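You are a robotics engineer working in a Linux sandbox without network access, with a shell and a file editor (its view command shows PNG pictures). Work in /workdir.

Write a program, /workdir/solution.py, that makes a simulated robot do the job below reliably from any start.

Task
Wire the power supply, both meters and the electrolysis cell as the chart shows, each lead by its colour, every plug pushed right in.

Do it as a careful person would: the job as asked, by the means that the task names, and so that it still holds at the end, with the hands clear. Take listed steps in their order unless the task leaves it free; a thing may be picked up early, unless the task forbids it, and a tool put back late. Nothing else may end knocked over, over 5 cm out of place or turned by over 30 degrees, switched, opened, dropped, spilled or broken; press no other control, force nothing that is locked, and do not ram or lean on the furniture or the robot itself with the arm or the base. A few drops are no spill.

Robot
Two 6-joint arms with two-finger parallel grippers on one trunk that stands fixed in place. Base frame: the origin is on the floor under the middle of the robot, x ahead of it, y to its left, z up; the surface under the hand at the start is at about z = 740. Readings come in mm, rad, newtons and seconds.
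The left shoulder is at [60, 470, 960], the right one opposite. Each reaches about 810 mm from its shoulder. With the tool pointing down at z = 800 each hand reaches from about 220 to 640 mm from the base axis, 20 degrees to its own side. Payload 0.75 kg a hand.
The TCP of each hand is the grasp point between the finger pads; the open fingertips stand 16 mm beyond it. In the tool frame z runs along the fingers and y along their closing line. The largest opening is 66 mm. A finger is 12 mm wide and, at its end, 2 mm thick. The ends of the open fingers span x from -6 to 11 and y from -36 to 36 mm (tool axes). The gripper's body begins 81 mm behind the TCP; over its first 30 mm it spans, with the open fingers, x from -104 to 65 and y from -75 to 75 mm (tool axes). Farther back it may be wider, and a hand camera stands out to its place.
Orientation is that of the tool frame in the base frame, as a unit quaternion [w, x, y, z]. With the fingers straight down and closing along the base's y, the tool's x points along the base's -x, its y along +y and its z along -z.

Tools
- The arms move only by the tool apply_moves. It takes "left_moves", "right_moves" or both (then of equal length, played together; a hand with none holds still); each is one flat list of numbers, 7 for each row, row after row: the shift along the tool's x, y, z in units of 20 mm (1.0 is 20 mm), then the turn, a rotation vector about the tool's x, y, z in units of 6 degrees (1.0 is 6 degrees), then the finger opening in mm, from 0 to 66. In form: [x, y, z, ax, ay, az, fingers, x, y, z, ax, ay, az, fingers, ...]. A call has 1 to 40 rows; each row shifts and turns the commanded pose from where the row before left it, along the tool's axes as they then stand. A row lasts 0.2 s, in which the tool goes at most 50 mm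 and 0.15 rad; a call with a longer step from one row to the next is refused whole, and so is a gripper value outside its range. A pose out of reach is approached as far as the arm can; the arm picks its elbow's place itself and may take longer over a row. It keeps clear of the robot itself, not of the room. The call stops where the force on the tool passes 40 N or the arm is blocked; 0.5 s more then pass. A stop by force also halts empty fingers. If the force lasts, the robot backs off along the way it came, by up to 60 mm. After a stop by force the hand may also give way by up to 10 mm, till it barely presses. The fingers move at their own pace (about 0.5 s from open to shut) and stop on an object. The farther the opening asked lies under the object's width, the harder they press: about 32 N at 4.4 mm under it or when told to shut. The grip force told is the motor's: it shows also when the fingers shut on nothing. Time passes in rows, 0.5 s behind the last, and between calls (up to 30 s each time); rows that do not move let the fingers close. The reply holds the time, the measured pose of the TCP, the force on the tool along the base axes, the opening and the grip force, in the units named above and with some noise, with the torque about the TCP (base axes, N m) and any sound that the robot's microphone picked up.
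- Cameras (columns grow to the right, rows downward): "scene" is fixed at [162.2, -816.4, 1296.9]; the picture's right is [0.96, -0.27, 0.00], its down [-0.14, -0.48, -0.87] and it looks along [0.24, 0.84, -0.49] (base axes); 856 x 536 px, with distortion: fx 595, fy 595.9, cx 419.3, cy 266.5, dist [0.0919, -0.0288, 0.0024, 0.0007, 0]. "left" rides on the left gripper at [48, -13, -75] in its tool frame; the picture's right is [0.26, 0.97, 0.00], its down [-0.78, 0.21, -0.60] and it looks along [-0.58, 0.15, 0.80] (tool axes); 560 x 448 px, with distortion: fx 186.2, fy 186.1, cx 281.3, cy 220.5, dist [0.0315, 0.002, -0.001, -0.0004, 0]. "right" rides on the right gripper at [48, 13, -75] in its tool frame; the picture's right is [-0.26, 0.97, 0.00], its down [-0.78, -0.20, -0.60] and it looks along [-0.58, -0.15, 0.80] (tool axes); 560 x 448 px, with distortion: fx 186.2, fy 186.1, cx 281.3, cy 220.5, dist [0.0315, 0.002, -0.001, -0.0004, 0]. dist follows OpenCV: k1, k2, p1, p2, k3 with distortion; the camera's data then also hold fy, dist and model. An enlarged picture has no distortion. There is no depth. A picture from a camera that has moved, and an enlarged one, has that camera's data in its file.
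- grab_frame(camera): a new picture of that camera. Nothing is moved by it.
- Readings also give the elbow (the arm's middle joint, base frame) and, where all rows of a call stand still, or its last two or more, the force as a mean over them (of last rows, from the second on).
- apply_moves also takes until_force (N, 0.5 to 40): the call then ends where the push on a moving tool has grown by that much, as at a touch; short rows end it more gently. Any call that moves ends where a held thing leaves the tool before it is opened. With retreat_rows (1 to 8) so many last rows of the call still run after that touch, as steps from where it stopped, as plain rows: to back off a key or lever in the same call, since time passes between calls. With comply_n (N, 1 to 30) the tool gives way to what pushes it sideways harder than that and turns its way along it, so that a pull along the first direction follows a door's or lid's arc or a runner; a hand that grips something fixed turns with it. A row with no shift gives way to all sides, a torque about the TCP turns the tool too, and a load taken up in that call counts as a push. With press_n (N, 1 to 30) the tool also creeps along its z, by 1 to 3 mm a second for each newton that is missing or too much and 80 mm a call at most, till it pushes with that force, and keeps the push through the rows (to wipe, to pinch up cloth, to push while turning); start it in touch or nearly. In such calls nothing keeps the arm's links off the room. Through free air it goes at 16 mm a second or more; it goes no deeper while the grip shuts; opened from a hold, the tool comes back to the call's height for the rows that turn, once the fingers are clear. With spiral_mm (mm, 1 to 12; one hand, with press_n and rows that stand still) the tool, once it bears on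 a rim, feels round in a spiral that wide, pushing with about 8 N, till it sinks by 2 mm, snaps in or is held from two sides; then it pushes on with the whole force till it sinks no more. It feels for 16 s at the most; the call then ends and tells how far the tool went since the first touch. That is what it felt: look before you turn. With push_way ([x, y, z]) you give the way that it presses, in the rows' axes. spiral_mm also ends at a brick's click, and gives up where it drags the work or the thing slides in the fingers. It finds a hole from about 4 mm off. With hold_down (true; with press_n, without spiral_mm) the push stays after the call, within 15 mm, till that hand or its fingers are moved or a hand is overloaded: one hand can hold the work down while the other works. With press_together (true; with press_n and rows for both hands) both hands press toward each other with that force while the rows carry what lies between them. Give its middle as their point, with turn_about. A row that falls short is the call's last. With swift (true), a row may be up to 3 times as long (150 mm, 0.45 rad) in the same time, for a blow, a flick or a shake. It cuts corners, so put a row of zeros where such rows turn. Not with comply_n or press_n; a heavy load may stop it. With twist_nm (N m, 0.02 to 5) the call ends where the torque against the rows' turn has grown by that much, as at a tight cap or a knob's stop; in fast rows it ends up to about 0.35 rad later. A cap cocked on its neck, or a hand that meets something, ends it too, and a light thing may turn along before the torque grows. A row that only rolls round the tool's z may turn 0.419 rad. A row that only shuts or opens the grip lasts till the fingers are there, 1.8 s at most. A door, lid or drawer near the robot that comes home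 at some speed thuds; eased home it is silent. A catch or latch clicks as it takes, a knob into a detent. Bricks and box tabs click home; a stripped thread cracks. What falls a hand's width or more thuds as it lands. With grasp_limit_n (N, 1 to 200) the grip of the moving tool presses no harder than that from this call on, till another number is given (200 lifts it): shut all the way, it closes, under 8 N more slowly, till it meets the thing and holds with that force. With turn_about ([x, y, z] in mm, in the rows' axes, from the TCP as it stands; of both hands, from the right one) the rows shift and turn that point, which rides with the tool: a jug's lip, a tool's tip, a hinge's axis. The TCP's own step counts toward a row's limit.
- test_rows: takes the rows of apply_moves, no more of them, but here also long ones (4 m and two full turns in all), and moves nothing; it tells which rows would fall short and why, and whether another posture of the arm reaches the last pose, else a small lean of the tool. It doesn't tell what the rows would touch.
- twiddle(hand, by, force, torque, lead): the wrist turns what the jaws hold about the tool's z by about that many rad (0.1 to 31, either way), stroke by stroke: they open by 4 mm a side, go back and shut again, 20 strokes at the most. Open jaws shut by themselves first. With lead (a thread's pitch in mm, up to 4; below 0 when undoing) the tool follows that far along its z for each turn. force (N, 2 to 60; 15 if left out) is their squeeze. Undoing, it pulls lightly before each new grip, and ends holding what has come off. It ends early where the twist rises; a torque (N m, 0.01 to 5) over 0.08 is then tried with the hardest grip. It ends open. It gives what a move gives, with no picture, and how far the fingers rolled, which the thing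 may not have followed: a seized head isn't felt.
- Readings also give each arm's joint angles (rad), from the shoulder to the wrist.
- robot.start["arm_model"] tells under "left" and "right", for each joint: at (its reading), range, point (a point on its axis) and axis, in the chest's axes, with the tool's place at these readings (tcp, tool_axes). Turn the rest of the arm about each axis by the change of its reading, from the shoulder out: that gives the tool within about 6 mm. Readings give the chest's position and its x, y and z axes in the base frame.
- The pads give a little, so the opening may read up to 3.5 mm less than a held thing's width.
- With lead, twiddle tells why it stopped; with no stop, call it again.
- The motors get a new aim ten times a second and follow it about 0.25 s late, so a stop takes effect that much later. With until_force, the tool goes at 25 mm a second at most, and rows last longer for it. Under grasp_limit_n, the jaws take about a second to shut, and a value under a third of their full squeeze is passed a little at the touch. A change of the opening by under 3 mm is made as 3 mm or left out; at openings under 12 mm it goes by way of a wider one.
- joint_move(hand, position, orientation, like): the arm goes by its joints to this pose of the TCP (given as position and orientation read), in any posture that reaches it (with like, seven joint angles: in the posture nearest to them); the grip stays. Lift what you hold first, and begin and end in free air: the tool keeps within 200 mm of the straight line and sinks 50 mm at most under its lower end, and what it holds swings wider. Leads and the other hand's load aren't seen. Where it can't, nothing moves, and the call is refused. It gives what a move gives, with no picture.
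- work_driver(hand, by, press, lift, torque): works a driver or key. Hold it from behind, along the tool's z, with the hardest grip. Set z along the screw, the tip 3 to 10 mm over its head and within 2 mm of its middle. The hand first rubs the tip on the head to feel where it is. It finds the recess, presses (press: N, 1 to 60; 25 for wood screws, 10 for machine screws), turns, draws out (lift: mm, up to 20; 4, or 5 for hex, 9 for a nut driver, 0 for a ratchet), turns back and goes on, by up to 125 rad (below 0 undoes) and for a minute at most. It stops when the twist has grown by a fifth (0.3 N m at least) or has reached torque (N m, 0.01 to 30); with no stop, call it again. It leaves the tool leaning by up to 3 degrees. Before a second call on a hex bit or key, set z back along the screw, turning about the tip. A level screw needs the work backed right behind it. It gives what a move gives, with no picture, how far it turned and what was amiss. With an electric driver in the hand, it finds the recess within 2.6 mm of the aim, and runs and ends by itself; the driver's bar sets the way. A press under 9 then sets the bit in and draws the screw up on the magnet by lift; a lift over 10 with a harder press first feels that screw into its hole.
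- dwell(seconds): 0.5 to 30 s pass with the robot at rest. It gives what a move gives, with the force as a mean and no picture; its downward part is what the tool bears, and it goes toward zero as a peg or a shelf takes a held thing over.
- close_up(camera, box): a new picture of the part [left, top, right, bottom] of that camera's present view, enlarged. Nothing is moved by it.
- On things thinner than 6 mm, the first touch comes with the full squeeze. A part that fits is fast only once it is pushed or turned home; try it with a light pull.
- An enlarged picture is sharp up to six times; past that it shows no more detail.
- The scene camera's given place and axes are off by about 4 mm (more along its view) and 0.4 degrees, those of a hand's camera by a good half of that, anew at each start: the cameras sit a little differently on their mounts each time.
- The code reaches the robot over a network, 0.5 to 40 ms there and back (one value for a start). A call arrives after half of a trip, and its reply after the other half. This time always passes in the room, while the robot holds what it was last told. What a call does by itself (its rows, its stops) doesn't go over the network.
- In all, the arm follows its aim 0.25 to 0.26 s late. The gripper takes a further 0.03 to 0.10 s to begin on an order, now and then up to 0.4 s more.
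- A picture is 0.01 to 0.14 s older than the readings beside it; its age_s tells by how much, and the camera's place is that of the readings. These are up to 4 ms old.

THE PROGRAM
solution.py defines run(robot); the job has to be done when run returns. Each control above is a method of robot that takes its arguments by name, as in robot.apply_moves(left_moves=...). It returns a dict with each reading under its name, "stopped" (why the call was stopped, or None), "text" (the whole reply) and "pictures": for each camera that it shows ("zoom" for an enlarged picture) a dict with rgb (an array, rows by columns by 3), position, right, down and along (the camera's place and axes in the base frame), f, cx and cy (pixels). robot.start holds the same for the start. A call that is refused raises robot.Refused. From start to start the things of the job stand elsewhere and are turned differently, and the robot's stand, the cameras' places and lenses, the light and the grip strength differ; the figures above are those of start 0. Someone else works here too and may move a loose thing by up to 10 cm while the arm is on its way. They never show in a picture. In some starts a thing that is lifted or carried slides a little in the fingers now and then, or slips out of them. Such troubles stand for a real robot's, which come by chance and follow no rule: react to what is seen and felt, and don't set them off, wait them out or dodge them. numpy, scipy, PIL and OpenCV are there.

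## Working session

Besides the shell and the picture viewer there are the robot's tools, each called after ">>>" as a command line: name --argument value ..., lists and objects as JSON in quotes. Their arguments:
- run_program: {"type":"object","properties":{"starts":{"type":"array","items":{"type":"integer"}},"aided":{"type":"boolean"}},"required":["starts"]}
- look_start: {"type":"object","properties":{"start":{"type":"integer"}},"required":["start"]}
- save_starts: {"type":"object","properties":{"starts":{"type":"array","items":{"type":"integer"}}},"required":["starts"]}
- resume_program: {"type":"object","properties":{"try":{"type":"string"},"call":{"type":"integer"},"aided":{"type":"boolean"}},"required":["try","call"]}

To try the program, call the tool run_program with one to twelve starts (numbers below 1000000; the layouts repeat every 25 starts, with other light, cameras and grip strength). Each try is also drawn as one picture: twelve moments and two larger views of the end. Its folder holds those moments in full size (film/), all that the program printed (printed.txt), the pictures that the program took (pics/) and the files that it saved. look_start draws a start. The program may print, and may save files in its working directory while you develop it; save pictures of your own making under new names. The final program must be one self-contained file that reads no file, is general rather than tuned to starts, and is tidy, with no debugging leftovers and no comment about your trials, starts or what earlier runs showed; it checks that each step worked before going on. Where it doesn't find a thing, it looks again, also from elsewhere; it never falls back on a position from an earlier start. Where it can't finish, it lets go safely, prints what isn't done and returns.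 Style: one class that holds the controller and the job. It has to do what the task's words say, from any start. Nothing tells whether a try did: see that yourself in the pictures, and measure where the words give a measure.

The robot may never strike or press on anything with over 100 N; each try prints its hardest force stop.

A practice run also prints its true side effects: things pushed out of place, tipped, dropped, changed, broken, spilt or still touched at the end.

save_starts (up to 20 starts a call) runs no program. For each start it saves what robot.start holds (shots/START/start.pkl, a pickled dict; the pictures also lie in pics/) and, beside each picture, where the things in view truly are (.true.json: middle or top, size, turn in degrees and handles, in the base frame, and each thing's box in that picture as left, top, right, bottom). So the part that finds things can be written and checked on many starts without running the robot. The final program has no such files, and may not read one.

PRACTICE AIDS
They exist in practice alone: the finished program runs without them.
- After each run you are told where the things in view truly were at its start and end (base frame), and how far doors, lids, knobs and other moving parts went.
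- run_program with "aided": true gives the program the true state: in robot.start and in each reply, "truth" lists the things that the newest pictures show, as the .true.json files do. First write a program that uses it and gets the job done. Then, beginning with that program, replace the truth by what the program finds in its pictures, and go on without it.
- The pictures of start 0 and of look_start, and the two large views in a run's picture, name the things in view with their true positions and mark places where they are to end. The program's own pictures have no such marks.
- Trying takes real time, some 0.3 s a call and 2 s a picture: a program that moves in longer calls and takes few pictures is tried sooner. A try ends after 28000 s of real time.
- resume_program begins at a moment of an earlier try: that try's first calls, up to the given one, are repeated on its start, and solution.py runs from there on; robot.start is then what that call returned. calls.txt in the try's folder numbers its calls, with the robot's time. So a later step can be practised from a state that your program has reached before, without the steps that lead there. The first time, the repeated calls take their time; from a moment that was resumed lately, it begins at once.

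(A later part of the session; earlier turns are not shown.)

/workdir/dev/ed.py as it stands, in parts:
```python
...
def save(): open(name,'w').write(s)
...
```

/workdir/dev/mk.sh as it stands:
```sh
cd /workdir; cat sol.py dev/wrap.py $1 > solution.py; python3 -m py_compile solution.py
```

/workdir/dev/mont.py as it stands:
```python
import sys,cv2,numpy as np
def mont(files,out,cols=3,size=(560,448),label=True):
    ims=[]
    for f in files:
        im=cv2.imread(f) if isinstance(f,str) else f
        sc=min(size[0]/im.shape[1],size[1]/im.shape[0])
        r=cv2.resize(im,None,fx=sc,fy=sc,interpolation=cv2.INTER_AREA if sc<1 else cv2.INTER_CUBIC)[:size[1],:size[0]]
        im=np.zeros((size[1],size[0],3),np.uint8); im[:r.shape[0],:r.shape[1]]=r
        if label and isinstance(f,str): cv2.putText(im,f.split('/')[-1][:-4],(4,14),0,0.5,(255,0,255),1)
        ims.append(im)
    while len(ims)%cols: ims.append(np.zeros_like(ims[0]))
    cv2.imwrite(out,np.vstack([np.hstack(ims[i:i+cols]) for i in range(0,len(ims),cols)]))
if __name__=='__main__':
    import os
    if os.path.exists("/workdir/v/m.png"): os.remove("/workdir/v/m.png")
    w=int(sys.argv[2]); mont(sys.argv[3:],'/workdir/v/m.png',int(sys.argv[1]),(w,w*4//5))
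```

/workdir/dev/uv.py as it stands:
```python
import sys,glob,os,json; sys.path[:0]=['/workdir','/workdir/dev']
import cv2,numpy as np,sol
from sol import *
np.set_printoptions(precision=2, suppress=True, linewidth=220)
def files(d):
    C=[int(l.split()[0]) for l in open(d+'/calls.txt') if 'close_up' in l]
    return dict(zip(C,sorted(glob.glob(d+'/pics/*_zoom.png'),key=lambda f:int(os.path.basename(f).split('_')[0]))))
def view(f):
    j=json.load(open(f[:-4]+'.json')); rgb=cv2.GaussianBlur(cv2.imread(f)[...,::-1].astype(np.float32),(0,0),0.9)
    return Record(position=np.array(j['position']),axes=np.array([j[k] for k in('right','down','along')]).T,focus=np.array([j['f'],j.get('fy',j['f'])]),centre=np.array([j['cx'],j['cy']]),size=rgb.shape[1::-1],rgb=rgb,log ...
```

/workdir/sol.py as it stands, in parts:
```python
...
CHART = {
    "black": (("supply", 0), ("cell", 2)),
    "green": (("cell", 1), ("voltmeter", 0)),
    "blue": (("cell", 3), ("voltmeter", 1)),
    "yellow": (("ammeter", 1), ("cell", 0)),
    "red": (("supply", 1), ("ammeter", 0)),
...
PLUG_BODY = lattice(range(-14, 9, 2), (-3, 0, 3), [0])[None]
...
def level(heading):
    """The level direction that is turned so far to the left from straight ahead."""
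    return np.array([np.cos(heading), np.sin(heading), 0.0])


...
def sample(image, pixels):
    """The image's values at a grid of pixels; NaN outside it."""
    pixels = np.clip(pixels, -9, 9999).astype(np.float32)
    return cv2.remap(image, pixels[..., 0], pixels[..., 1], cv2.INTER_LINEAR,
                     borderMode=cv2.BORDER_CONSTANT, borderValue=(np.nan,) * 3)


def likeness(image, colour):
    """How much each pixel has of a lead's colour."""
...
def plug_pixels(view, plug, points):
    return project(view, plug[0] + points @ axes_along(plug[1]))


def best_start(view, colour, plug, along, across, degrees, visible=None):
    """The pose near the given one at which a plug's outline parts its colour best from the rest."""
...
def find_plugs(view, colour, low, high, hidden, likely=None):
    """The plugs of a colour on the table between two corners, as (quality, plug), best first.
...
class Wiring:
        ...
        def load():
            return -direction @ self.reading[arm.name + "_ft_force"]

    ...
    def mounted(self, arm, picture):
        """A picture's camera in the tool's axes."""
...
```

>>> save_starts --starts '[311,400,401,402,403,404,405,406,407,408,409,410,411,412,413,414,415,416,417,418]'

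```text
shots/311: start.pkl, pics/000_scene.true.json, pics/000_right.true.json, pics/000_left.true.json
shots/400: start.pkl, pics/000_scene.true.json, pics/000_right.true.json, pics/000_left.true.json
shots/401: start.pkl, pics/000_scene.true.json, pics/000_right.true.json, pics/000_left.true.json
shots/402: start.pkl, pics/000_scene.true.json, pics/000_right.true.json, pics/000_left.true.json
shots/403: start.pkl, pics/000_scene.true.json, pics/000_right.true.json, pics/000_left.true.json
shots/404: start.pkl, pics/000_scene.true.json, pics/000_right.true.json, pics/000_left.true.json
shots/405: start.pkl, pics/000_scene.true.json, pics/000_right.true.json, pics/000_left.true.json
shots/406: start.pkl, pics/000_scene.true.json, pics/000_right.true.json, pics/000_left.true.json
shots/407: start.pkl, pics/000_scene.true.json, pics/000_right.true.json, pics/000_left.true.json
shots/408: start.pkl, pics/000_scene.true.json, pics/000_right.true.json, pics/000_left.true.json
shots/409: start.pkl, pics/000_scene.true.json, pics/000_right.true.json, pics/000_left.true.json
shots/410: start.pkl, pics/000_scene.true.json, pics/000_right.true.json, pics/000_left.true.json
shots/411: start.pkl, pics/000_scene.true.json, pics/000_right.true.json, pics/000_left.true.json
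shots/412: start.pkl, pics/000_scene.true.json, pics/000_right.true.json, pics/000_left.true.json
shots/413: start.pkl, pics/000_scene.true.json, pics/000_right.true.json, pics/000_left.true.json
shots/414: start.pkl, pics/000_scene.true.json, pics/000_right.true.json, pics/000_left.true.json
shots/415: start.pkl, pics/000_scene.true.json, pics/000_right.true.json, pics/000_left.true.json
shots/416: start.pkl, pics/000_scene.true.json, pics/000_right.true.json, pics/000_left.true.json
shots/417: start.pkl, pics/000_scene.true.json, pics/000_right.true.json, pics/000_left.true.json
shots/418: start.pkl, pics/000_scene.true.json, pics/000_right.true.json, pics/000_left.true.json
```

```bash
cd /workdir/dev && cat > t58.py <<'E'
from uv import *
R=[]
for d in glob.glob('/workdir/shots/*'):
    for cam in ('left','right'):
        im=cv2.imread(d+f'/pics/000_{cam}.png')
        R.append((os.path.basename(d),cam[0],int(np.median(im)),int(im.mean()),int(100*np.mean(im.max(2)>250)),int(np.percentile(im.mean(2)[:200],70))))
R.sort(key=lambda r:-r[5]); print(R[:14]); print(R[-8:]); print(np.percentile([r[5] for r in R],[5,25,50,75,95]))
from mont import mont
ims=[]
for r in R[:4]+R[-2:]+[('311','r'),('11','l')]:
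    im=cv2.imread(f"/workdir/shots/{r[0]}/pics/000_{'left' if r[1]=='l' else 'right'}.png"); cv2.putText(im,r[0]+r[1],(4,28),0,1,(255,0,255),2); ims.append(im)
mont(ims,'/workdir/v/m.png',4,(360,288))
E
python3 t58.py
```

```text
[('311', 'l', 251, 178, 55, 254), ('23', 'r', 131, 117, 0, 197), ('126', 'r', 119, 108, 7, 195), ('101', 'r', 120, 109, 2, 192), ('405', 'r', 124, 115, 7, 188), ('6', 'l', 90, 96, 2, 183), ('119', 'l', 57, 88, 4, 182), ('130', 'l', 109, 106, 6, 182), ('410', 'r', 119, 108, 0, 181), ('414', 'r', 117, 104, 2, 181), ('123', 'l', 101, 102, 6, 179), ('402', 'r', 130, 118, 9, 179), ('405', 'l', 109, 103, 5, 176), ('130', 'r', 109, 108, 0, 176)]
[('412', 'l', 60, 71, 0, 100), ('9', 'r', 60, 77, 1, 94), ('404', 'r', 64, 72, 0, 91), ('129', 'r', 55, 72, 0, 90), ('104', 'r', 53, 71, 0, 89), ('411', 'r', 54, 71, 0, 88), ('418', 'r', 53, 71, 0, 86), ('118', 'r', 50, 58, 0, 85)]
[101.45 122.   138.   157.   181.  ]
```

View /workdir/v/m.png

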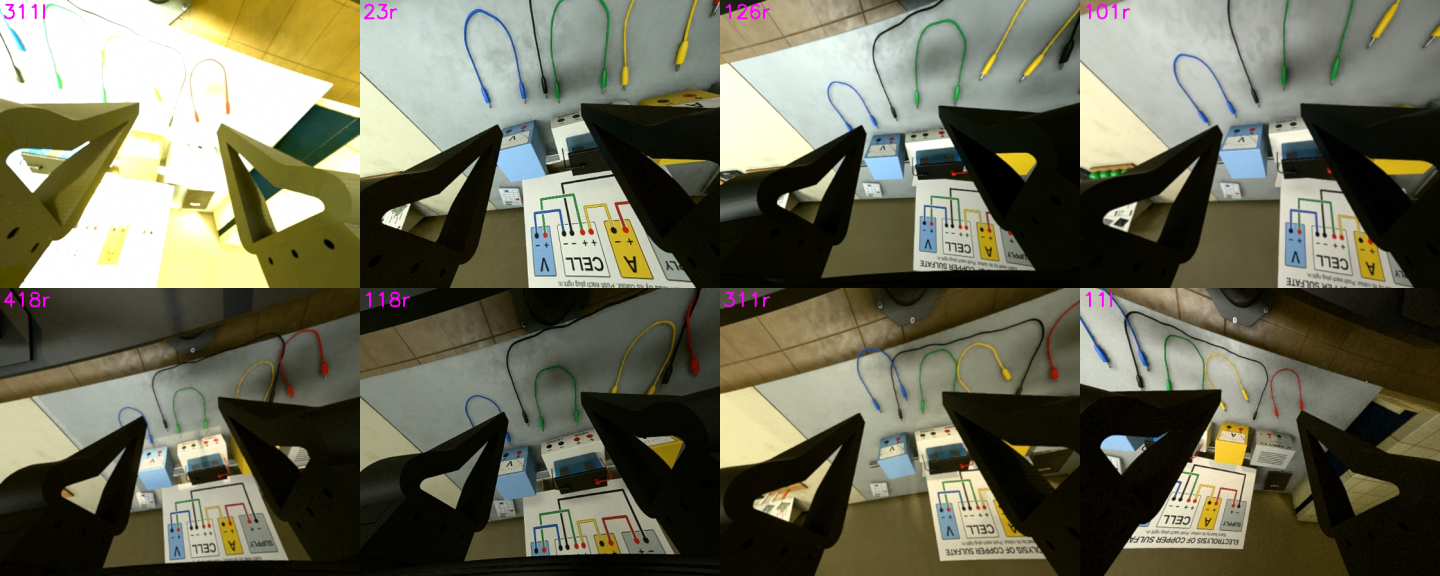

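```bash
cd /workdir/dev && cat > t59.py <<'E'
from uv import *
import pickle
# colour of true plugs against the table, from the aided runs' sight_loose fits
from rl import load
import sol
out={c:[] for c in CHART}
def bt(view,plug):
    beside = np.hstack([PLUG_BODY * [1, 0.7, 1] + [0, aside, 0] for aside in (-16, 16)])
    body, table = (np.nanmedian(sample(view.log, plug_pixels(view, plug, points))[0], 0) for points in (PLUG_BODY, beside))
    tint=sample(view.log, plug_pixels(view, plug, PLUG_BODY))[0]-np.median(view.log[::8, ::8], (0, 1))
    return body-table,np.nanpercentile(likeness(tint,'red'),[10,90]),np.nanpercentile(likeness(tint,'yellow'),[10,90])
def job(d):
    res=[]
    sn=pickle.load(open(d+'/snap.pkl','rb')); F=files(d)
    for c,s in sn.items():
        if not isinstance(c,int) or not s[1] or s[1][0][0]!='overview' or c not in F: continue
        col=s[1][0][1]['colour']
        if col not in('red','yellow'): continue
        v=view(F[c]); x,y=s[1][0][1]['x'],s[1][0][1]['y']
        for q,p in find_plugs(v,col,(x-130,y-170),(x+130,y+170),np.zeros(v.size[::-1],bool)):
            if q>0.3:
                d_,r,yy=bt(v,p); res.append((col,os.path.basename(d),c,likeness(d_,'red'),likeness(d_,'yellow'),*r,*yy))
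    return res
from multiprocessing import Pool
D=[d for d in sorted(glob.glob('/workdir/runs/0*_start*')) if os.path.exists(d+'/snap.pkl')]
R=sum(Pool(4).map(job,D),[])
for col in('red','yellow'):
    A=np.array([r[3:] for r in R if r[0]==col]); print(col,len(A),'cols: red yel | red10 red90 yel10 yel90'); print(np.percentile(A,[0,5,50,95,100],axis=0))
F=files('/workdir/runs/032_start311')
for c,p in((418,(np.array([535,281,746.]),level(0.6))),):
    v=view(F[c]); print(bt(v,best_start(v,'red',p,np.arange(-20,20),np.arange(-20,20),[-10,0,10])[1]))
E
time python3 t59.py 2>&1 | tail -20; nproc
```

```text
    return list(map(*args))
  File "/workdir/dev/t59.py", line 17, in job
    col=s[1][0][1]['colour']
        ~~~~~~~~~~^^^^^^^^^^
KeyError: 'colour'
"""

The above exception was the direct cause of the following exception:

Traceback (most recent call last):
  File "/workdir/dev/t59.py", line 26, in <module>
    R=sum(Pool(4).map(job,D),[])
          ~~~~~~~~~~~^^^^^^^
KeyError: 'colour'
2
real	4m33.300s
user	8m48.157s
sys	0m3.623s
```

```bash
cd /workdir/dev && sed -i "s/col=s\[1\]\[0\]\[1\]\['colour'\]/col=s[1][0][1].get('colour')/; s/if col not in('red','yellow'): continue/if col not in('red','yellow') or sum(r[0]==col for r in res)>3: continue/; s#runs/0\*_start#runs/0[23]*_start#; s/Pool(4)/Pool(2)/" t59.py && ls ../runs | cut -c1-3 | uniq -c | tr '\n' ' ' && time OMP_NUM_THREADS=1 python3 t59.py 2>&1 | tail -20
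```

```text
      1 003       3 004       1 005       1 006       1 007       1 008       1 009       1 010       1 011       1 012       1 013       1 014       1 015       1 016       1 017       2 018       4 019       6 020       6 021      12 029      12 030      12 031      12 032 red 187 cols: red yel | red10 red90 yel10 yel90
[[ 1.2 -1.2  0.9  1.3 -1.2 -1. ]
 [ 1.3 -1.   1.   1.4 -1.1 -1. ]
 [ 1.5 -0.8  1.3  1.5 -1.  -0.8]
 [ 1.6 -0.5  1.5  1.6 -0.8 -0.4]
 [ 1.6 -0.4  1.6  1.7 -0.6 -0.2]]
yellow 189 cols: red yel | red10 red90 yel10 yel90
[[ 0.1  0.5 -0.3  0.1  0.4  0.7]
 [ 0.2  0.9  0.2  0.2  0.7  1.1]
 [ 0.2  1.9  0.2  0.2  1.5  2.1]
 [ 0.2  2.2  0.2  0.2  1.9  2.3]
 [ 0.4  2.3  0.2  0.5  2.1  2.3]]
(array([-0. , -0.4, -1.4], dtype=float32), array([0.3, 0.5]), array([0.5, 0.7]))
real	2m32.493s
user	4m42.510s
sys	0m1.819s
```

```bash
cd /workdir && python3 - <<'E'
import sys; sys.path.insert(0,'dev'); import ed
ed.load('sol.py')
R=ed.rep
R('''def likeness(image, colour):''','''def unclipped(rgb):
    """The picture with their hue given back to red things that too much light turns orange."""
    red, green, blue = np.moveaxis(np.log(rgb + 10), -1, 0)
    excess = np.minimum(6 * (red - green) - 1.3 * (green - blue), 0.8 * (green - blue) - 0.15)
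    clipped = np.clip((rgb[..., 0] - 240) / 12, 0, 1)
    green = np.exp(green - clipped * np.maximum(excess, 0)) - 10
    return np.dstack([rgb[..., 0], green, rgb[..., 2]])


def likeness(image, colour):''')
R('''        camera.rgb = cv2.GaussianBlur(picture["rgb"].astype(np.float32), (0, 0), 0.9)
''','''        camera.rgb = unclipped(cv2.GaussianBlur(picture["rgb"].astype(np.float32), (0, 0), 0.9))
''')
ed.save()
E
cd dev; cat > t60.py <<'E'
from uv import *
F=files('/workdir/runs/032_start311'); ims=[]
for c in (37,299,333,356,392,414,416,418):
    v=view(F[c]); old=find_plugs(v,'red',(380,200),(620,450),np.zeros(v.size[::-1],bool)) if c not in(356,392) else []
    v.rgb=unclipped(v.rgb); v.log=np.log(v.rgb+10); ims.append(np.clip(v.rgb[...,::-1],0,255).astype(np.uint8))
    new=find_plugs(v,'red',(380,200),(620,450),np.zeros(v.size[::-1],bool)) if c not in(356,392) else []
    print(c,v.rgb.dtype,[(round(float(q),2),p[0].round()) for q,p in old],'->',[(round(float(q),2),p[0].round()) for q,p in new])
W=[]
for d in sorted(glob.glob('/workdir/runs/0[23]*_start*')):
    if '311' in d: continue
    best=(0,None)
    for c,f in list(files(d).items())[::3]:
        a=cv2.imread(f)[::2,::2,::-1].astype(np.float32)
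        if (a[...,0]>240).mean()<1e-4: continue
        n=np.mean(np.abs(unclipped(a)-a).max(2)>15)
        if n>best[0]: best=(n,f)
    if best[1]: W.append(best)
W.sort(reverse=True); print([(round(n,3),f[14:]) for n,f in W[:6]])
for n,f in W[:4]:
    a=cv2.GaussianBlur(cv2.imread(f)[...,::-1].astype(np.float32),(0,0),0.9); ims.append(np.clip(unclipped(a)[...,::-1],0,255).astype(np.uint8))
from mont import mont
mont(ims,'/workdir/v/m.png',4,(350,280))
E
python3 t60.py
```

```text
37 float32 [(0.36, array([421., 374., 746.])), (0.2, array([474., 288., 746.]))] -> [(0.38, array([421., 374., 746.])), (0.27, array([474., 288., 746.]))]
299 float32 [(0.17, array([422., 374., 746.]))] -> [(0.3, array([422., 374., 746.])), (0.05, array([462., 278., 746.]))]
333 float32 [(0.4, array([419., 376., 746.]))] -> [(0.64, array([420., 376., 746.]))]
356 float32 [] -> []
392 float32 [] -> []
414 float32 [] -> [(0.29, array([524., 274., 746.]))]
416 float32 [] -> [(0.2, array([524., 273., 746.])), (0.2, array([594., 312., 746.]))]
418 float32 [] -> [(0.23, array([526., 274., 746.]))]
[(np.float64(0.323), '032_start308/pics/465_zoom.png'), (np.float64(0.322), '029_start9/pics/745_zoom.png'), (np.float64(0.18), '030_start207/pics/632_zoom.png'), (np.float64(0.177), '031_start209/pics/280_zoom.png'), (np.float64(0.176), '020_start19/pics/1502_zoom.png'), (np.float64(0.173), '030_start214/pics/565_zoom.png')]
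```

View /workdir/v/m.png

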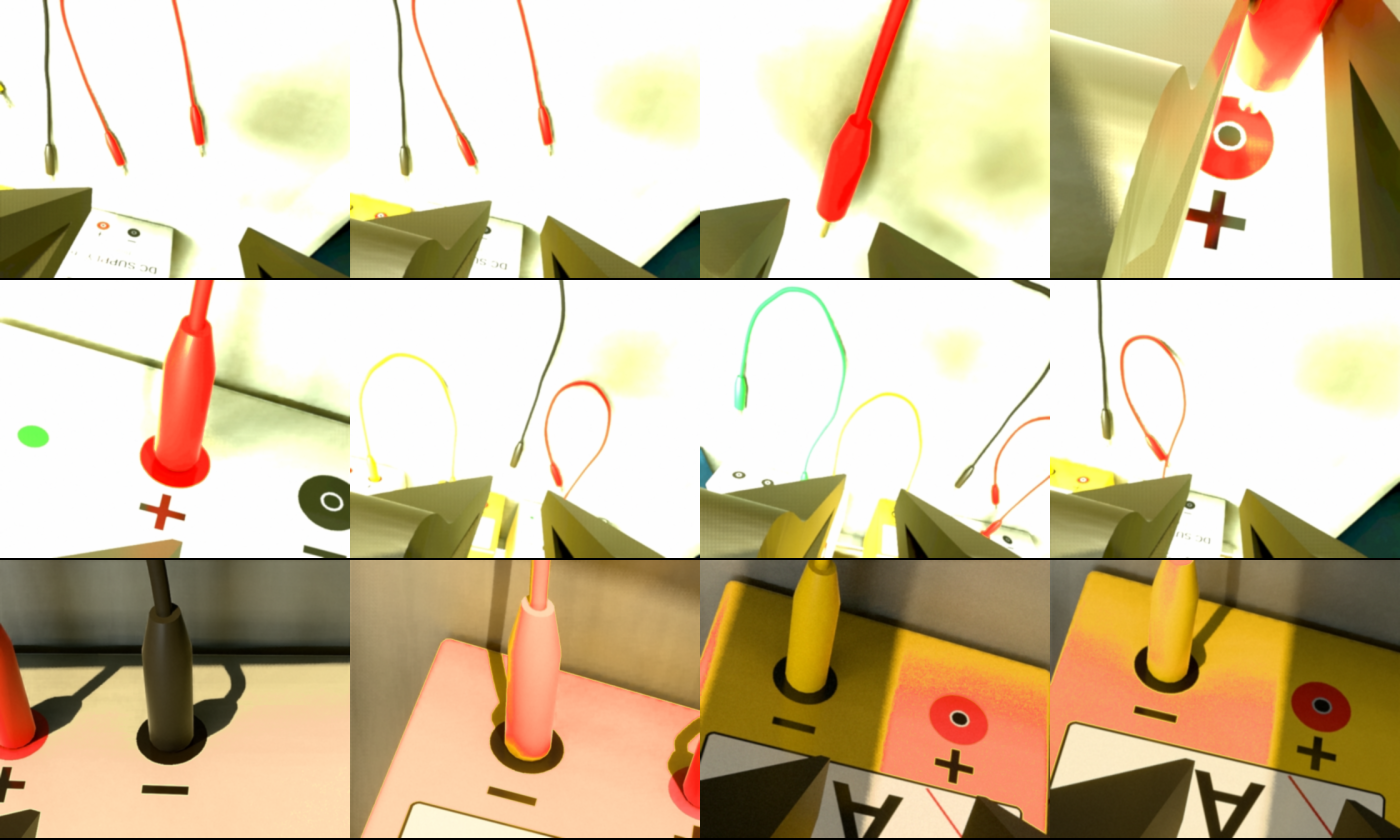

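```bash
cd /workdir && python3 - <<'E'
import sys; sys.path.insert(0,'dev'); import ed
ed.load('sol.py')
R=ed.rep
R('''        camera.rgb = unclipped(cv2.GaussianBlur(picture["rgb"].astype(np.float32), (0, 0), 0.9))
''','''        camera.rgb = cv2.GaussianBlur(picture["rgb"].astype(np.float32), (0, 0), 0.9)
        if arm.overexposed:
            camera.rgb = unclipped(camera.rgb)
''')
R('''        arm.camera = self.mounted(arm, camera)
''','''        arm.camera = self.mounted(arm, camera)
        arm.overexposed = np.mean(camera["rgb"][..., 1] > 250) > 0.25
''')
R('''that too much light turns orange."""''','''that overexposure turns orange."""''')
ed.save()
import glob,cv2,numpy as np
print(sorted([(round(float(np.mean(cv2.imread(f)[...,1]>250)),2),f[6:9]) for f in glob.glob('shots/*/pics/000_[lr]*.png')])[-6:])
E
sh dev/mk.sh
```

```text
[(0.07, '121'), (0.07, '126'), (0.07, '400'), (0.08, '19/'), (0.1, '124'), (0.55, '311')]
```

>>> run_program --starts '[311,312,313,314,315,316,317,318,319,320,321,322]' --aided true

```text
start 311: the program ran to its end; ended at 978 s after 762 calls; force stops 0; side effects: none; picture: runs/034_start311/film.png
truly, at the start (base frame, mm): red lead middle [367.0, 287.0, 743.0]; red plug middle [423.0, 380.0, 746.0], turned -58.0 degrees; red plug middle [475.0, 295.0, 746.0], turned -58.0 degrees; yellow lead middle [387.0, 69.0, 743.0]; yellow plug middle [437.0, 162.0, 746.0], turned -55.0 degrees; yellow plug middle [497.0, 85.0, 746.0], turned -58.0 degrees; black lead middle [353.0, 27.0, 742.0]; black plug middle [513.0, 213.0, 746.0], turned -93.0 degrees; black plug middle [486.0, -176.0, 746.0], turned -93.0 degrees; green lead middle [377.0, -37.0, 743.0]; green plug middle [480.0, 12.0, 746.0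], turned -91.0 degrees; green plug middle [475.0, -94.0, 746.0], turned -94.0 degrees; blue lead middle [327.0, -210.0, 744.0]; blue plug middle [411.0, -145.0, 746.0], turned -83.0 degrees; blue plug middle [432.0, -245.0, 746.0], turned -80.0 degrees; ammeter middle [627.0, 146.0, 801.0], turned -89.0 degrees
truly, at the end (base frame, mm): red lead middle [481.0, 231.0, 759.0]; red plug middle [575.0, 294.0, 775.0], turned -90.0 degrees; red plug middle [575.0, 181.0, 775.0], turned -90.0 degrees; yellow lead middle [481.0, 73.0, 758.0]; yellow plug middle [574.0, 133.0, 775.0], turned -90.0 degrees; yellow plug middle [575.0, 15.0, 775.0], turned -90.0 degrees; black lead middle [451.0, 94.0, 751.0]; black plug middle [575.0, 338.0, 775.0], turned -90.0 degrees; black plug middle [575.0, -78.0, 775.0], turned -90.0 degrees; green lead middle [482.0, -112.0, 757.0]; green plug middle [575.0, -25.0, 775.0], turned -90.0 degrees; green plug middle [575.0, -201.0, 775.0], turned -90.0 degrees; blue lead middle [484.0, -170.0, 762.0]; blue plug middle [575.0, -117.0, 775.0], turned -90.0 degrees; blue plug middle [575.0, -249.0, 775.0], turned -90.0 degrees; power supply middle [646.0, 316.0, 796.0], turned -90.0 degrees

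start 312: the program ran to its end; ended at 864 s after 700 calls; force stops 0; side effects: none; picture: runs/034_start312/film.png
truly, at the start (base frame, mm): red lead middle [361.0, 329.0, 743.0]; red plug middle [470.0, 327.0, 746.0], turned -119.0 degrees; red plug middle [422.0, 239.0, 746.0], turned -119.0 degrees; yellow lead middle [353.0, 12.0, 743.0]; yellow plug middle [404.0, 108.0, 746.0], turned -55.0 degrees; yellow plug middle [461.0, 26.0, 746.0], turned -55.0 degrees; black lead middle [278.0, 4.0, 741.0]; black plug middle [466.0, 159.0, 746.0], turned -103.0 degrees; black plug middle [377.0, -220.0, 746.0], turned -104.0 degrees; green lead middle [326.0, -120.0, 743.0]; green plug middle [415.0, -47.0, 746.0], turned -80.0 degrees; green plug middle [435.0, -156.0, 746.0], turned -80.0 degrees; blue lead middle [369.0, -246.0, 743.0]; blue plug middle [466.0, -197.0, 746.0], turned -91.0 degrees; blue plug middle [465.0, -297.0, 746.0], turned -91.0 degrees; ammeter middle [580.0, 94.0, 801.0], turned -90.0 degrees
truly, at the end (base frame, mm): red lead middle [427.0, 187.0, 763.0]; red plug middle [517.0, 238.0, 775.0], turned -84.0 degrees; red plug middle [525.0, 127.0, 775.0], turned -90.0 degrees; yellow lead middle [431.0, 20.0, 758.0]; yellow plug middle [525.0, 79.0, 775.0], turned -90.0 degrees; yellow plug middle [525.0, -37.0, 775.0], turned -90.0 degrees; black lead middle [378.0, 34.0, 752.0]; black plug middle [513.0, 281.0, 775.0], turned -84.0 degrees; black plug middle [525.0, -129.0, 775.0], turned -90.0 degrees; green lead middle [433.0, -169.0, 760.0]; green plug middle [525.0, -77.0, 775.0], turned -90.0 degrees; green plug middle [525.0, -263.0, 775.0], turned -90.0 degrees; blue lead middle [433.0, -239.0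, 758.0]; blue plug middle [525.0, -169.0, 775.0], turned -90.0 degrees; blue plug middle [525.0, -311.0, 775.0], turned -90.0 degrees; voltmeter middle [596.0, -287.0, 801.0], turned -90.0 degrees
A step failed: something is in the fingers' way at the yellow plug.

start 313: the program ran to its end; ended at 966 s after 765 calls; force stops 0; side effects: none; picture: runs/034_start313/film.png
truly, at the start (base frame, mm): red lead middle [304.0, 359.0, 743.0]; red plug middle [401.0, 407.0, 746.0], turned -91.0 degrees; red plug middle [399.0, 307.0, 746.0], turned -91.0 degrees; yellow lead middle [306.0, 109.0, 744.0]; yellow plug middle [393.0, 179.0, 746.0], turned -75.0 degrees; yellow plug middle [402.0, 99.0, 746.0], turned -64.0 degrees; black lead middle [296.0, 59.0, 742.0]; black plug middle [435.0, 260.0, 746.0], turned -87.0 degrees; black plug middle [454.0, -129.0, 746.0], turned -87.0 degrees; green lead middle [350.0, 1.0, 743.0]; green plug middle [460.0, 34.0, 746.0], turned -102.0 degrees; green plug middle [437.0, -73.0, 746.0], turned -102.0 degrees; blue lead middle [335.0, -265.0, 743.0]; blue plug middle [404.0, -181.0, 746.0], turned -67.0 degrees; blue plug middle [443.0, -274.0, 746.0], turned -67.0 degrees; voltmeter middle [580.0, -197.0, 801.0], turned -91.0 degrees
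truly, at the end (base frame, mm): red lead middle [425.0, 252.0, 759.0]; red plug middle [512.0, 321.0, 775.0], turned -88.0 degrees; red plug middle [525.0, 194.0, 775.0], turned -90.0 degrees; yellow lead middle [430.0, 101.0, 758.0]; yellow plug middle [525.0, 146.0, 775.0], turned -90.0 degrees; yellow plug middle [525.0, 57.0, 775.0], turned -90.0 degrees; black lead middle [390.0, 157.0, 751.0]; black plug middle [510.0, 365.0, 775.0], turned -88.0 degrees; black plug middle [525.0, -35.0, 775.0], turned -90.0 degrees; green lead middle [436.0, -81.0, 757.0]; green plug middle [525.0, 17.0, 775.0], turned -90.0 degrees; green plug middle [525.0, -179.0, 775.0], turned -90.0 degrees; blue lead middle [434.0, -150.0, 758.0]; blue plug middle [525.0, -75.0, 775.0], turned -90.0 degrees; blue plug middle [525.0, -227.0, 775.0], turned -90.0 degrees; power supply middle [582.0, 345.0, 796.0], turned -88.0 degrees
A step failed: the blue plug is held so that the hand would touch a device.
A step failed: the blue plug is held so that the hand would touch a device.

start 314: the program ran to its end; ended at 805 s after 653 calls; force stops 0; side effects: none; picture: runs/034_start314/film.png
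truly, at the start (base frame, mm): red lead middle [352.0, 264.0, 743.0]; red plug middle [436.0, 332.0, 746.0], turned -78.0 degrees; red plug middle [456.0, 234.0, 746.0], turned -78.0 degrees; yellow lead middle [362.0, 15.0, 743.0]; yellow plug middle [442.0, 88.0, 746.0], turned -75.0 degrees; yellow plug middle [468.0, -9.0, 746.0], turned -75.0 degrees; black lead middle [280.0, -28.0, 742.0]; black plug middle [414.0, 177.0, 746.0], turned -86.0 degrees; black plug middle [441.0, -212.0, 746.0], turned -86.0 degrees; green lead middle [350.0, -129.0, 743.0]; green plug middle [450.0, -73.0, 746.0], turned -89.0 degrees; green plug middle [452.0, -183.0, 746.0], turned -89.0 degrees; blue lead middle [367.0, -330.0, 743.0]; blue plug middle [459.0, -273.0, 746.0], turned -86.0 degrees; blue plug middle [466.0, -373.0, 746.0], turned -86.0 degrees; ammeter middle [577.0, 89.0, 801.0], turned -84.0 degrees
truly, at the end (base frame, mm): red lead middle [426.0, 171.0, 760.0]; red plug middle [516.0, 228.0, 775.0], turned -90.0 degrees; red plug middle [525.0, 127.0, 775.0], turned -90.0 degrees; yellow lead middle [431.0, 22.0, 758.0]; yellow plug middle [525.0, 79.0, 775.0], turned -90.0 degrees; yellow plug middle [525.0, -35.0, 775.0], turned -90.0 degrees; black lead middle [389.0, 53.0, 751.0]; black plug middle [516.0, 272.0, 775.0], turned -90.0 degrees; black plug middle [525.0, -127.0, 775.0], turned -90.0 degrees; green lead middle [435.0, -171.0, 757.0]; green plug middle [525.0, -75.0, 775.0], turned -90.0 degrees; green plug middle [525.0, -269.0, 775.0], turned -90.0 degrees; blue lead middle [434.0, -241.0, 758.0]; blue plug middle [525.0, -167.0, 775.0], turned -90.0 degrees; blue plug middle [525.0, -317.0, 775.0], turned -89.0 degrees; voltmeter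 middle [596.0, -293.0, 801.0], turned -90.0 degrees

start 315: the program ran to its end; ended at 791 s after 649 calls; force stops 0; side effects: none; picture: runs/034_start315/film.png
truly, at the start (base frame, mm): red lead middle [294.0, 439.0, 743.0]; red plug middle [402.0, 457.0, 746.0], turned -108.0 degrees; red plug middle [371.0, 362.0, 746.0], turned -108.0 degrees; yellow lead middle [289.0, 217.0, 745.0]; yellow plug middle [390.0, 255.0, 746.0], turned -96.0 degrees; yellow plug middle [379.0, 156.0, 746.0], turned -98.0 degrees; black lead middle [294.0, 121.0, 742.0]; black plug middle [441.0, 317.0, 746.0], turned -89.0 degrees; black plug middle [444.0, -73.0, 746.0], turned -90.0 degrees; green lead middle [329.0, 66.0, 743.0]; green plug middle [443.0, 80.0, 746.0], turned -112.0 degrees; green plug middle [402.0, -22.0, 746.0], turned -112.0 degrees; blue lead middle [351.0, -166.0, 743.0]; blue plug middle [459.0, -152.0, 746.0], turned -110.0 degrees; blue plug middle [425.0, -246.0, 746.0], turned -110.0 degrees; electrolysis cell middle [576.0, 46.0, 814.0], turned -87.0 degrees
truly, at the end (base frame, mm): red lead middle [427.0, 333.0, 764.0]; red plug middle [514.0, 382.0, 775.0], turned -88.0 degrees; red plug middle [525.0, 263.0, 775.0], turned -90.0 degrees; yellow lead middle [430.0, 165.0, 758.0]; yellow plug middle [525.0, 215.0, 775.0], turned -90.0 degrees; yellow plug middle [525.0, 116.0, 775.0], turned -90.0 degrees; black lead middle [378.0, 184.0, 751.0]; black plug middle [512.0, 426.0, 775.0], turned -87.0 degrees; black plug middle [525.0, 24.0, 775.0], turned -90.0 degrees; green lead middle [436.0, -21.0, 757.0]; green plug middle [525.0, 76.0, 775.0], turned -90.0 degrees; green plug middle [525.0, -119.0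, 775.0], turned -90.0 degrees; blue lead middle [434.0, -91.0, 759.0]; blue plug middle [525.0, -16.0, 775.0], turned -90.0 degrees; blue plug middle [525.0, -167.0, 775.0], turned -90.0 degrees; power supply middle [584.0, 408.0, 796.0], turned -87.0 degrees

start 316: the program ran to its end; ended at 1000 s after 757 calls; force stops 0; side effects: none; picture: runs/034_start316/film.png
truly, at the start (base frame, mm): red lead middle [318.0, 263.0, 743.0]; red plug middle [413.0, 316.0, 746.0], turned -88.0 degrees; red plug middle [417.0, 216.0, 746.0], turned -88.0 degrees; yellow lead middle [300.0, 40.0, 743.0]; yellow plug middle [397.0, 90.0, 746.0], turned -90.0 degrees; yellow plug middle [396.0, -10.0, 746.0], turned -90.0 degrees; black lead middle [258.0, -63.0, 742.0]; black plug middle [412.0, 128.0, 746.0], turned -92.0 degrees; black plug middle [401.0, -262.0, 746.0], turned -92.0 degrees; green lead middle [296.0, -116.0, 743.0]; green plug middle [391.0, -52.0, 746.0], turned -85.0 degrees; green plug middle [401.0, -162.0, 746.0], turned -85.0 degrees; blue lead middle [298.0, -354.0, 743.0]; blue plug middle [398.0, -311.0, 746.0], turned -94.0 degrees; blue plug middle [391.0, -411.0, 746.0], turned -94.0 degrees; ammeter middle [539.0, 39.0, 801.0], turned -88.0 degrees
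truly, at the end (base frame, mm): red lead middle [379.0, 115.0, 758.0]; red plug middle [471.0, 169.0, 775.0], turned -87.0 degrees; red plug middle [475.0, 69.0, 775.0], turned -90.0 degrees; yellow lead middle [381.0, -33.0, 758.0]; yellow plug middle [475.0, 21.0, 775.0], turned -90.0 degrees; yellow plug middle [475.0, -87.0, 775.0], turned -90.0 degrees; black lead middle [346.0, -41.0, 750.0]; black plug middle [469.0, 213.0, 775.0], turned -87.0 degrees; black plug middle [475.0, -179.0, 775.0], turned -90.0 degrees; green lead middle [386.0, -229.0, 763.0]; green plug middle [475.0, -127.0, 775.0], turned -90.0 degrees; green plug middle [475.0, -331.0, 775.0], turned -90.0 degrees; blue lead middle [386.0, -291.0, 761.0]; blue plug middle [475.0, -219.0, 775.0], turned -90.0 degrees; blue plug middle [475.0, -379.0, 775.0], turned -90.0 degrees; voltmeter middle [546.0, -355.0, 801.0], turned -90.0 degrees

start 317: the program ran to its end; ended at 928 s after 724 calls; force stops 0; side effects: none; picture: runs/034_start317/film.png
truly, at the start (base frame, mm): red lead middle [365.0, 502.0, 743.0]; red plug middle [473.0, 515.0, 746.0], turned -111.0 degrees; red plug middle [438.0, 421.0, 746.0], turned -111.0 degrees; yellow lead middle [340.0, 269.0, 743.0]; yellow plug middle [448.0, 253.0, 746.0], turned -125.0 degrees; yellow plug middle [390.0, 172.0, 746.0], turned -126.0 degrees; black lead middle [318.0, 145.0, 742.0]; black plug middle [468.0, 339.0, 746.0], turned -91.0 degrees; black plug middle [464.0, -51.0, 746.0], turned -91.0 degrees; green lead middle [360.0, 154.0, 743.0]; green plug middle [462.0, 206.0, 746.0], turned -92.0 degrees; green plug middle [459.0, 96.0, 746.0], turned -91.0 degrees; blue lead middle [374.0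, -159.0, 743.0]; blue plug middle [467.0, -104.0, 746.0], turned -87.0 degrees; blue plug middle [473.0, -204.0, 746.0], turned -87.0 degrees; ammeter middle [574.0, 242.0, 801.0], turned -91.0 degrees
truly, at the end (base frame, mm): red lead middle [427.0, 337.0, 761.0]; red plug middle [517.0, 396.0, 775.0], turned -88.0 degrees; red plug middle [525.0, 273.0, 775.0], turned -90.0 degrees; yellow lead middle [441.0, 145.0, 766.0]; yellow plug middle [525.0, 224.0, 775.0], turned -90.0 degrees; yellow plug middle [525.0, 126.0, 775.0], turned -90.0 degrees; black lead middle [395.0, 181.0, 751.0]; black plug middle [516.0, 440.0, 775.0], turned -88.0 degrees; black plug middle [525.0, 35.0, 775.0], turned -90.0 degrees; green lead middle [439.0, -6.0, 764.0]; green plug middle [525.0, 87.0, 775.0], turned -90.0 degrees; green plug middle [524.0, -120.0, 775.0], turned -90.0 degrees; blue lead middle [437.0, -75.0, 762.0]; blue plug middle [525.0, -5.0, 775.0], turned -90.0 degrees; blue plug middle [525.0, -168.0, 775.0], turned -89.0 degrees; power supply middle [588.0, 420.0, 796.0], turned -88.0 degrees

start 318: the program ran to its end; ended at 876 s after 696 calls; force stops 0; side effects: none; picture: runs/034_start318/film.png
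truly, at the start (base frame, mm): red lead middle [292.0, 220.0, 744.0]; red plug middle [353.0, 304.0, 746.0], turned -64.0 degrees; red plug middle [402.0, 228.0, 746.0], turned -62.0 degrees; yellow lead middle [340.0, 116.0, 743.0]; yellow plug middle [446.0, 138.0, 746.0], turned -105.0 degrees; yellow plug middle [420.0, 42.0, 746.0], turned -105.0 degrees; black lead middle [275.0, -23.0, 742.0]; black plug middle [410.0, 170.0, 746.0], turned -93.0 degrees; black plug middle [432.0, -216.0, 746.0], turned -89.0 degrees; green lead middle [364.0, -113.0, 743.0]; green plug middle [467.0, -62.0, 746.0], turned -92.0 degrees; green plug middle [463.0, -171.0, 746.0], turned -92.0 degrees; blue lead middle [386.0, -335.0, 743.0]; blue plug middle [488.0, -297.0, 746.0], turned -97.0 degrees; blue plug middle [476.0, -397.0, 746.0], turned -97.0 degrees; ammeter middle [583.0, 92.0, 801.0], turned -87.0 degrees
truly, at the end (base frame, mm): red lead middle [427.0, 184.0, 759.0]; red plug middle [514.0, 251.0, 775.0], turned -92.0 degrees; red plug middle [525.0, 125.0, 775.0], turned -90.0 degrees; yellow lead middle [431.0, 25.0, 759.0]; yellow plug middle [525.0, 77.0, 775.0], turned -90.0 degrees; yellow plug middle [525.0, -25.0, 775.0], turned -90.0 degrees; black lead middle [393.0, 93.0, 751.0]; black plug middle [516.0, 295.0, 775.0], turned -92.0 degrees; black plug middle [525.0, -117.0, 775.0], turned -90.0 degrees; green lead middle [437.0, -166.0, 757.0]; green plug middle [525.0, -65.0, 775.0], turned -90.0 degrees; green plug middle [525.0, -269.0, 775.0], turned -90.0 degrees; blue lead middle [435.0, -236.0, 760.0]; blue plug middle [525.0, -157.0, 775.0], turned -90.0 degrees; blue plug middle [525.0, -317.0, 775.0], turned -90.0 degrees; power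 supply middle [586.0, 270.0, 796.0], turned -92.0 degrees
A step failed: the blue plug can't be taken as planned.
A step failed: a plug lies where no hand can take it.
A step failed: a plug lies where no hand can take it.
A step failed: a plug lies where no hand can take it.
A step failed: a plug lies where no hand can take it.

start 319: the program ran to its end; ended at 837 s after 678 calls; force stops 0; side effects: none; picture: runs/034_start319/film.png
truly, at the start (base frame, mm): red lead middle [349.0, 314.0, 743.0]; red plug middle [444.0, 366.0, 746.0], turned -89.0 degrees; red plug middle [446.0, 266.0, 746.0], turned -89.0 degrees; yellow lead middle [308.0, 39.0, 743.0]; yellow plug middle [413.0, 65.0, 746.0], turned -103.0 degrees; yellow plug middle [390.0, -32.0, 746.0], turned -104.0 degrees; black lead middle [269.0, 15.0, 724.0]; black plug middle [418.0, 208.0, 746.0], turned -85.0 degrees; black plug middle [416.0, -177.0, 746.0], turned -95.0 degrees; green lead middle [371.0, -59.0, 743.0]; green plug middle [472.0, -5.0, 746.0], turned -91.0 degrees; green plug middle [471.0, -115.0, 746.0], turned -91.0 degrees; blue lead middle [355.0, -329.0, 743.0]; blue plug middle [433.0, -253.0, 746.0], turned -73.0 degrees; blue plug middle [462.0, -349.0, 746.0], turned -73.0 degrees; voltmeter middle [576.0, -231.0, 801.0], turned -90.0 degrees
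truly, at the end (base frame, mm): red lead middle [431.0, 224.0, 759.0]; red plug middle [523.0, 291.0, 775.0], turned -88.0 degrees; red plug middle [525.0, 161.0, 775.0], turned -90.0 degrees; yellow lead middle [431.0, 63.0, 758.0]; yellow plug middle [525.0, 113.0, 775.0], turned -90.0 degrees; yellow plug middle [525.0, 13.0, 775.0], turned -90.0 degrees; black lead middle [396.0, 107.0, 752.0]; black plug middle [522.0, 335.0, 775.0], turned -88.0 degrees; black plug middle [525.0, -79.0, 775.0], turned -90.0 degrees; green lead middle [434.0, -120.0, 757.0]; green plug middle [525.0, -27.0, 775.0], turned -90.0 degrees; green plug middle [525.0, -214.0, 775.0], turned -90.0 degrees; blue lead middle [433.0, -190.0, 758.0]; blue plug middle [525.0, -119.0, 775.0], turned -90.0 degrees; blue plug middle [525.0, -262.0, 775.0], turned -90.0 degrees; power supply middle [594.0, 315.0, 796.0], turned -88.0 degrees
A step failed: the red plug can't be taken as planned.

start 320: the program ran to its end; ended at 886 s after 693 calls; force stops 0; side effects: none; picture: runs/034_start320/film.png
truly, at the start (base frame, mm): red lead middle [299.0, 219.0, 744.0]; red plug middle [398.0, 266.0, 746.0], turned -89.0 degrees; red plug middle [393.0, 163.0, 746.0], turned -95.0 degrees; yellow lead middle [369.0, 137.0, 743.0]; yellow plug middle [477.0, 147.0, 746.0], turned -112.0 degrees; yellow plug middle [439.0, 54.0, 746.0], turned -112.0 degrees; black lead middle [305.0, 34.0, 742.0]; black plug middle [461.0, 223.0, 746.0], turned -92.0 degrees; black plug middle [447.0, -167.0, 746.0], turned -92.0 degrees; green lead middle [362.0, -81.0, 743.0]; green plug middle [454.0, -22.0, 746.0], turned -81.0 degrees; green plug middle [470.0, -131.0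, 746.0], turned -81.0 degrees; blue lead middle [261.0, -197.0, 744.0]; blue plug middle [350.0, -141.0, 746.0], turned -86.0 degrees; blue plug middle [364.0, -237.0, 746.0], turned -86.0 degrees; ammeter middle [587.0, 126.0, 801.0], turned -89.0 degrees
truly, at the end (base frame, mm): red lead middle [430.0, 223.0, 758.0]; red plug middle [520.0, 287.0, 775.0], turned -90.0 degrees; red plug middle [525.0, 155.0, 775.0], turned -90.0 degrees; yellow lead middle [431.0, 59.0, 757.0]; yellow plug middle [525.0, 107.0, 775.0], turned -90.0 degrees; yellow plug middle [525.0, 13.0, 775.0], turned -90.0 degrees; black lead middle [401.0, 75.0, 751.0]; black plug middle [520.0, 331.0, 775.0], turned -90.0 degrees; black plug middle [525.0, -79.0, 775.0], turned -90.0 degrees; green lead middle [435.0, -122.0, 764.0]; green plug middle [525.0, -27.0, 775.0], turned -90.0 degrees; green plug middle [525.0, -226.0, 775.0], turned -90.0 degrees; blue lead middle [436.0, -184.0, 762.0]; blue plug middle [525.0, -119.0, 775.0], turned -90.0 degrees; blue plug middle [525.0, -274.0, 775.0], turned -90.0 degrees; power supply middle [591.0, 309.0, 796.0], turned -90.0 degrees

start 321: the program ran to its end; ended at 898 s after 697 calls; force stops 0; side effects: none; picture: runs/034_start321/film.png
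truly, at the start (base frame, mm): red lead middle [357.0, 427.0, 743.0]; red plug middle [443.0, 493.0, 746.0], turned -80.0 degrees; red plug middle [461.0, 395.0, 746.0], turned -80.0 degrees; yellow lead middle [271.0, 127.0, 745.0]; yellow plug middle [346.0, 202.0, 746.0], turned -73.0 degrees; yellow plug middle [380.0, 112.0, 746.0], turned -73.0 degrees; black lead middle [286.0, 145.0, 742.0]; black plug middle [442.0, 335.0, 746.0], turned -92.0 degrees; black plug middle [431.0, -55.0, 746.0], turned -92.0 degrees; green lead middle [382.0, 142.0, 743.0]; green plug middle [481.0, 198.0, 746.0], turned -89.0 degrees; green plug middle [483.0, 88.0, 746.0], turned -89.0 degrees; blue lead middle [299.0, -110.0, 743.0]; blue plug middle [407.0, -105.0, 746.0], turned -115.0 degrees; blue plug middle [365.0, -196.0, 746.0], turned -115.0 degrees; voltmeter middle [595.0, -143.0, 801.0], turned -90.0 degrees
truly, at the end (base frame, mm): red lead middle [430.0, 341.0, 766.0]; red plug middle [517.0, 395.0, 775.0], turned -89.0 degrees; red plug middle [525.0, 261.0, 775.0], turned -90.0 degrees; yellow lead middle [441.0, 133.0, 766.0]; yellow plug middle [525.0, 213.0, 775.0], turned -90.0 degrees; yellow plug middle [525.0, 113.0, 775.0], turned -90.0 degrees; black lead middle [376.0, 197.0, 750.0]; black plug middle [516.0, 439.0, 775.0], turned -89.0 degrees; black plug middle [525.0, 21.0, 775.0], turned -90.0 degrees; green lead middle [436.0, -12.0, 762.0]; green plug middle [525.0, 73.0, 775.0], turned -90.0 degrees; green plug middle [525.0, -119.0, 775.0], turned -90.0 degrees; blue lead middle [433.0, -92.0, 761.0]; blue plug middle [525.0, -19.0, 775.0], turned -90.0 degrees; blue plug middle [525.0, -167.0, 775.0], turned -90.0 degrees; power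 supply middle [587.0, 419.0, 796.0], turned -89.0 degrees

start 322: the program ran to its end; ended at 809 s after 655 calls; force stops 0; side effects: none; picture: runs/034_start322/film.png
truly, at the start (base frame, mm): red lead middle [306.0, 307.0, 743.0]; red plug middle [381.0, 385.0, 746.0], turned -71.0 degrees; red plug middle [413.0, 290.0, 746.0], turned -71.0 degrees; yellow lead middle [328.0, 113.0, 743.0]; yellow plug middle [423.0, 165.0, 746.0], turned -89.0 degrees; yellow plug middle [426.0, 65.0, 746.0], turned -88.0 degrees; black lead middle [244.0, 38.0, 742.0]; black plug middle [401.0, 226.0, 746.0], turned -93.0 degrees; black plug middle [383.0, -164.0, 746.0], turned -93.0 degrees; green lead middle [292.0, -14.0, 743.0]; green plug middle [401.0, 20.0, 746.0], turned -101.0 degrees; green plug middle [380.0, -88.0, 746.0], turned -101.0 degrees; blue lead middle [307.0, -316.0, 743.0]; blue plug middle [376.0, -233.0, 746.0], turned -67.0 degrees; blue plug middle [416.0, -324.0, 746.0], turned -67.0 degrees; voltmeter middle [527.0, -226.0, 801.0], turned -85.0 degrees
truly, at the end (base frame, mm): red lead middle [383.0, 245.0, 765.0]; red plug middle [470.0, 299.0, 775.0], turned -90.0 degrees; red plug middle [475.0, 161.0, 775.0], turned -90.0 degrees; yellow lead middle [381.0, 63.0, 758.0]; yellow plug middle [475.0, 113.0, 775.0], turned -90.0 degrees; yellow plug middle [475.0, 13.0, 775.0], turned -90.0 degrees; black lead middle [330.0, 99.0, 750.0]; black plug middle [469.0, 343.0, 775.0], turned -89.0 degrees; black plug middle [475.0, -79.0, 775.0], turned -90.0 degrees; green lead middle [382.0, -116.0, 761.0]; green plug middle [475.0, -27.0, 775.0], turned -90.0 degrees; green plug middle [475.0, -205.0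, 775.0], turned -90.0 degrees; blue lead middle [382.0, -186.0, 760.0]; blue plug middle [475.0, -119.0, 775.0], turned -90.0 degrees; blue plug middle [475.0, -253.0, 775.0], turned -90.0 degrees; power supply middle [541.0, 322.0, 796.0], turned -90.0 degrees
```

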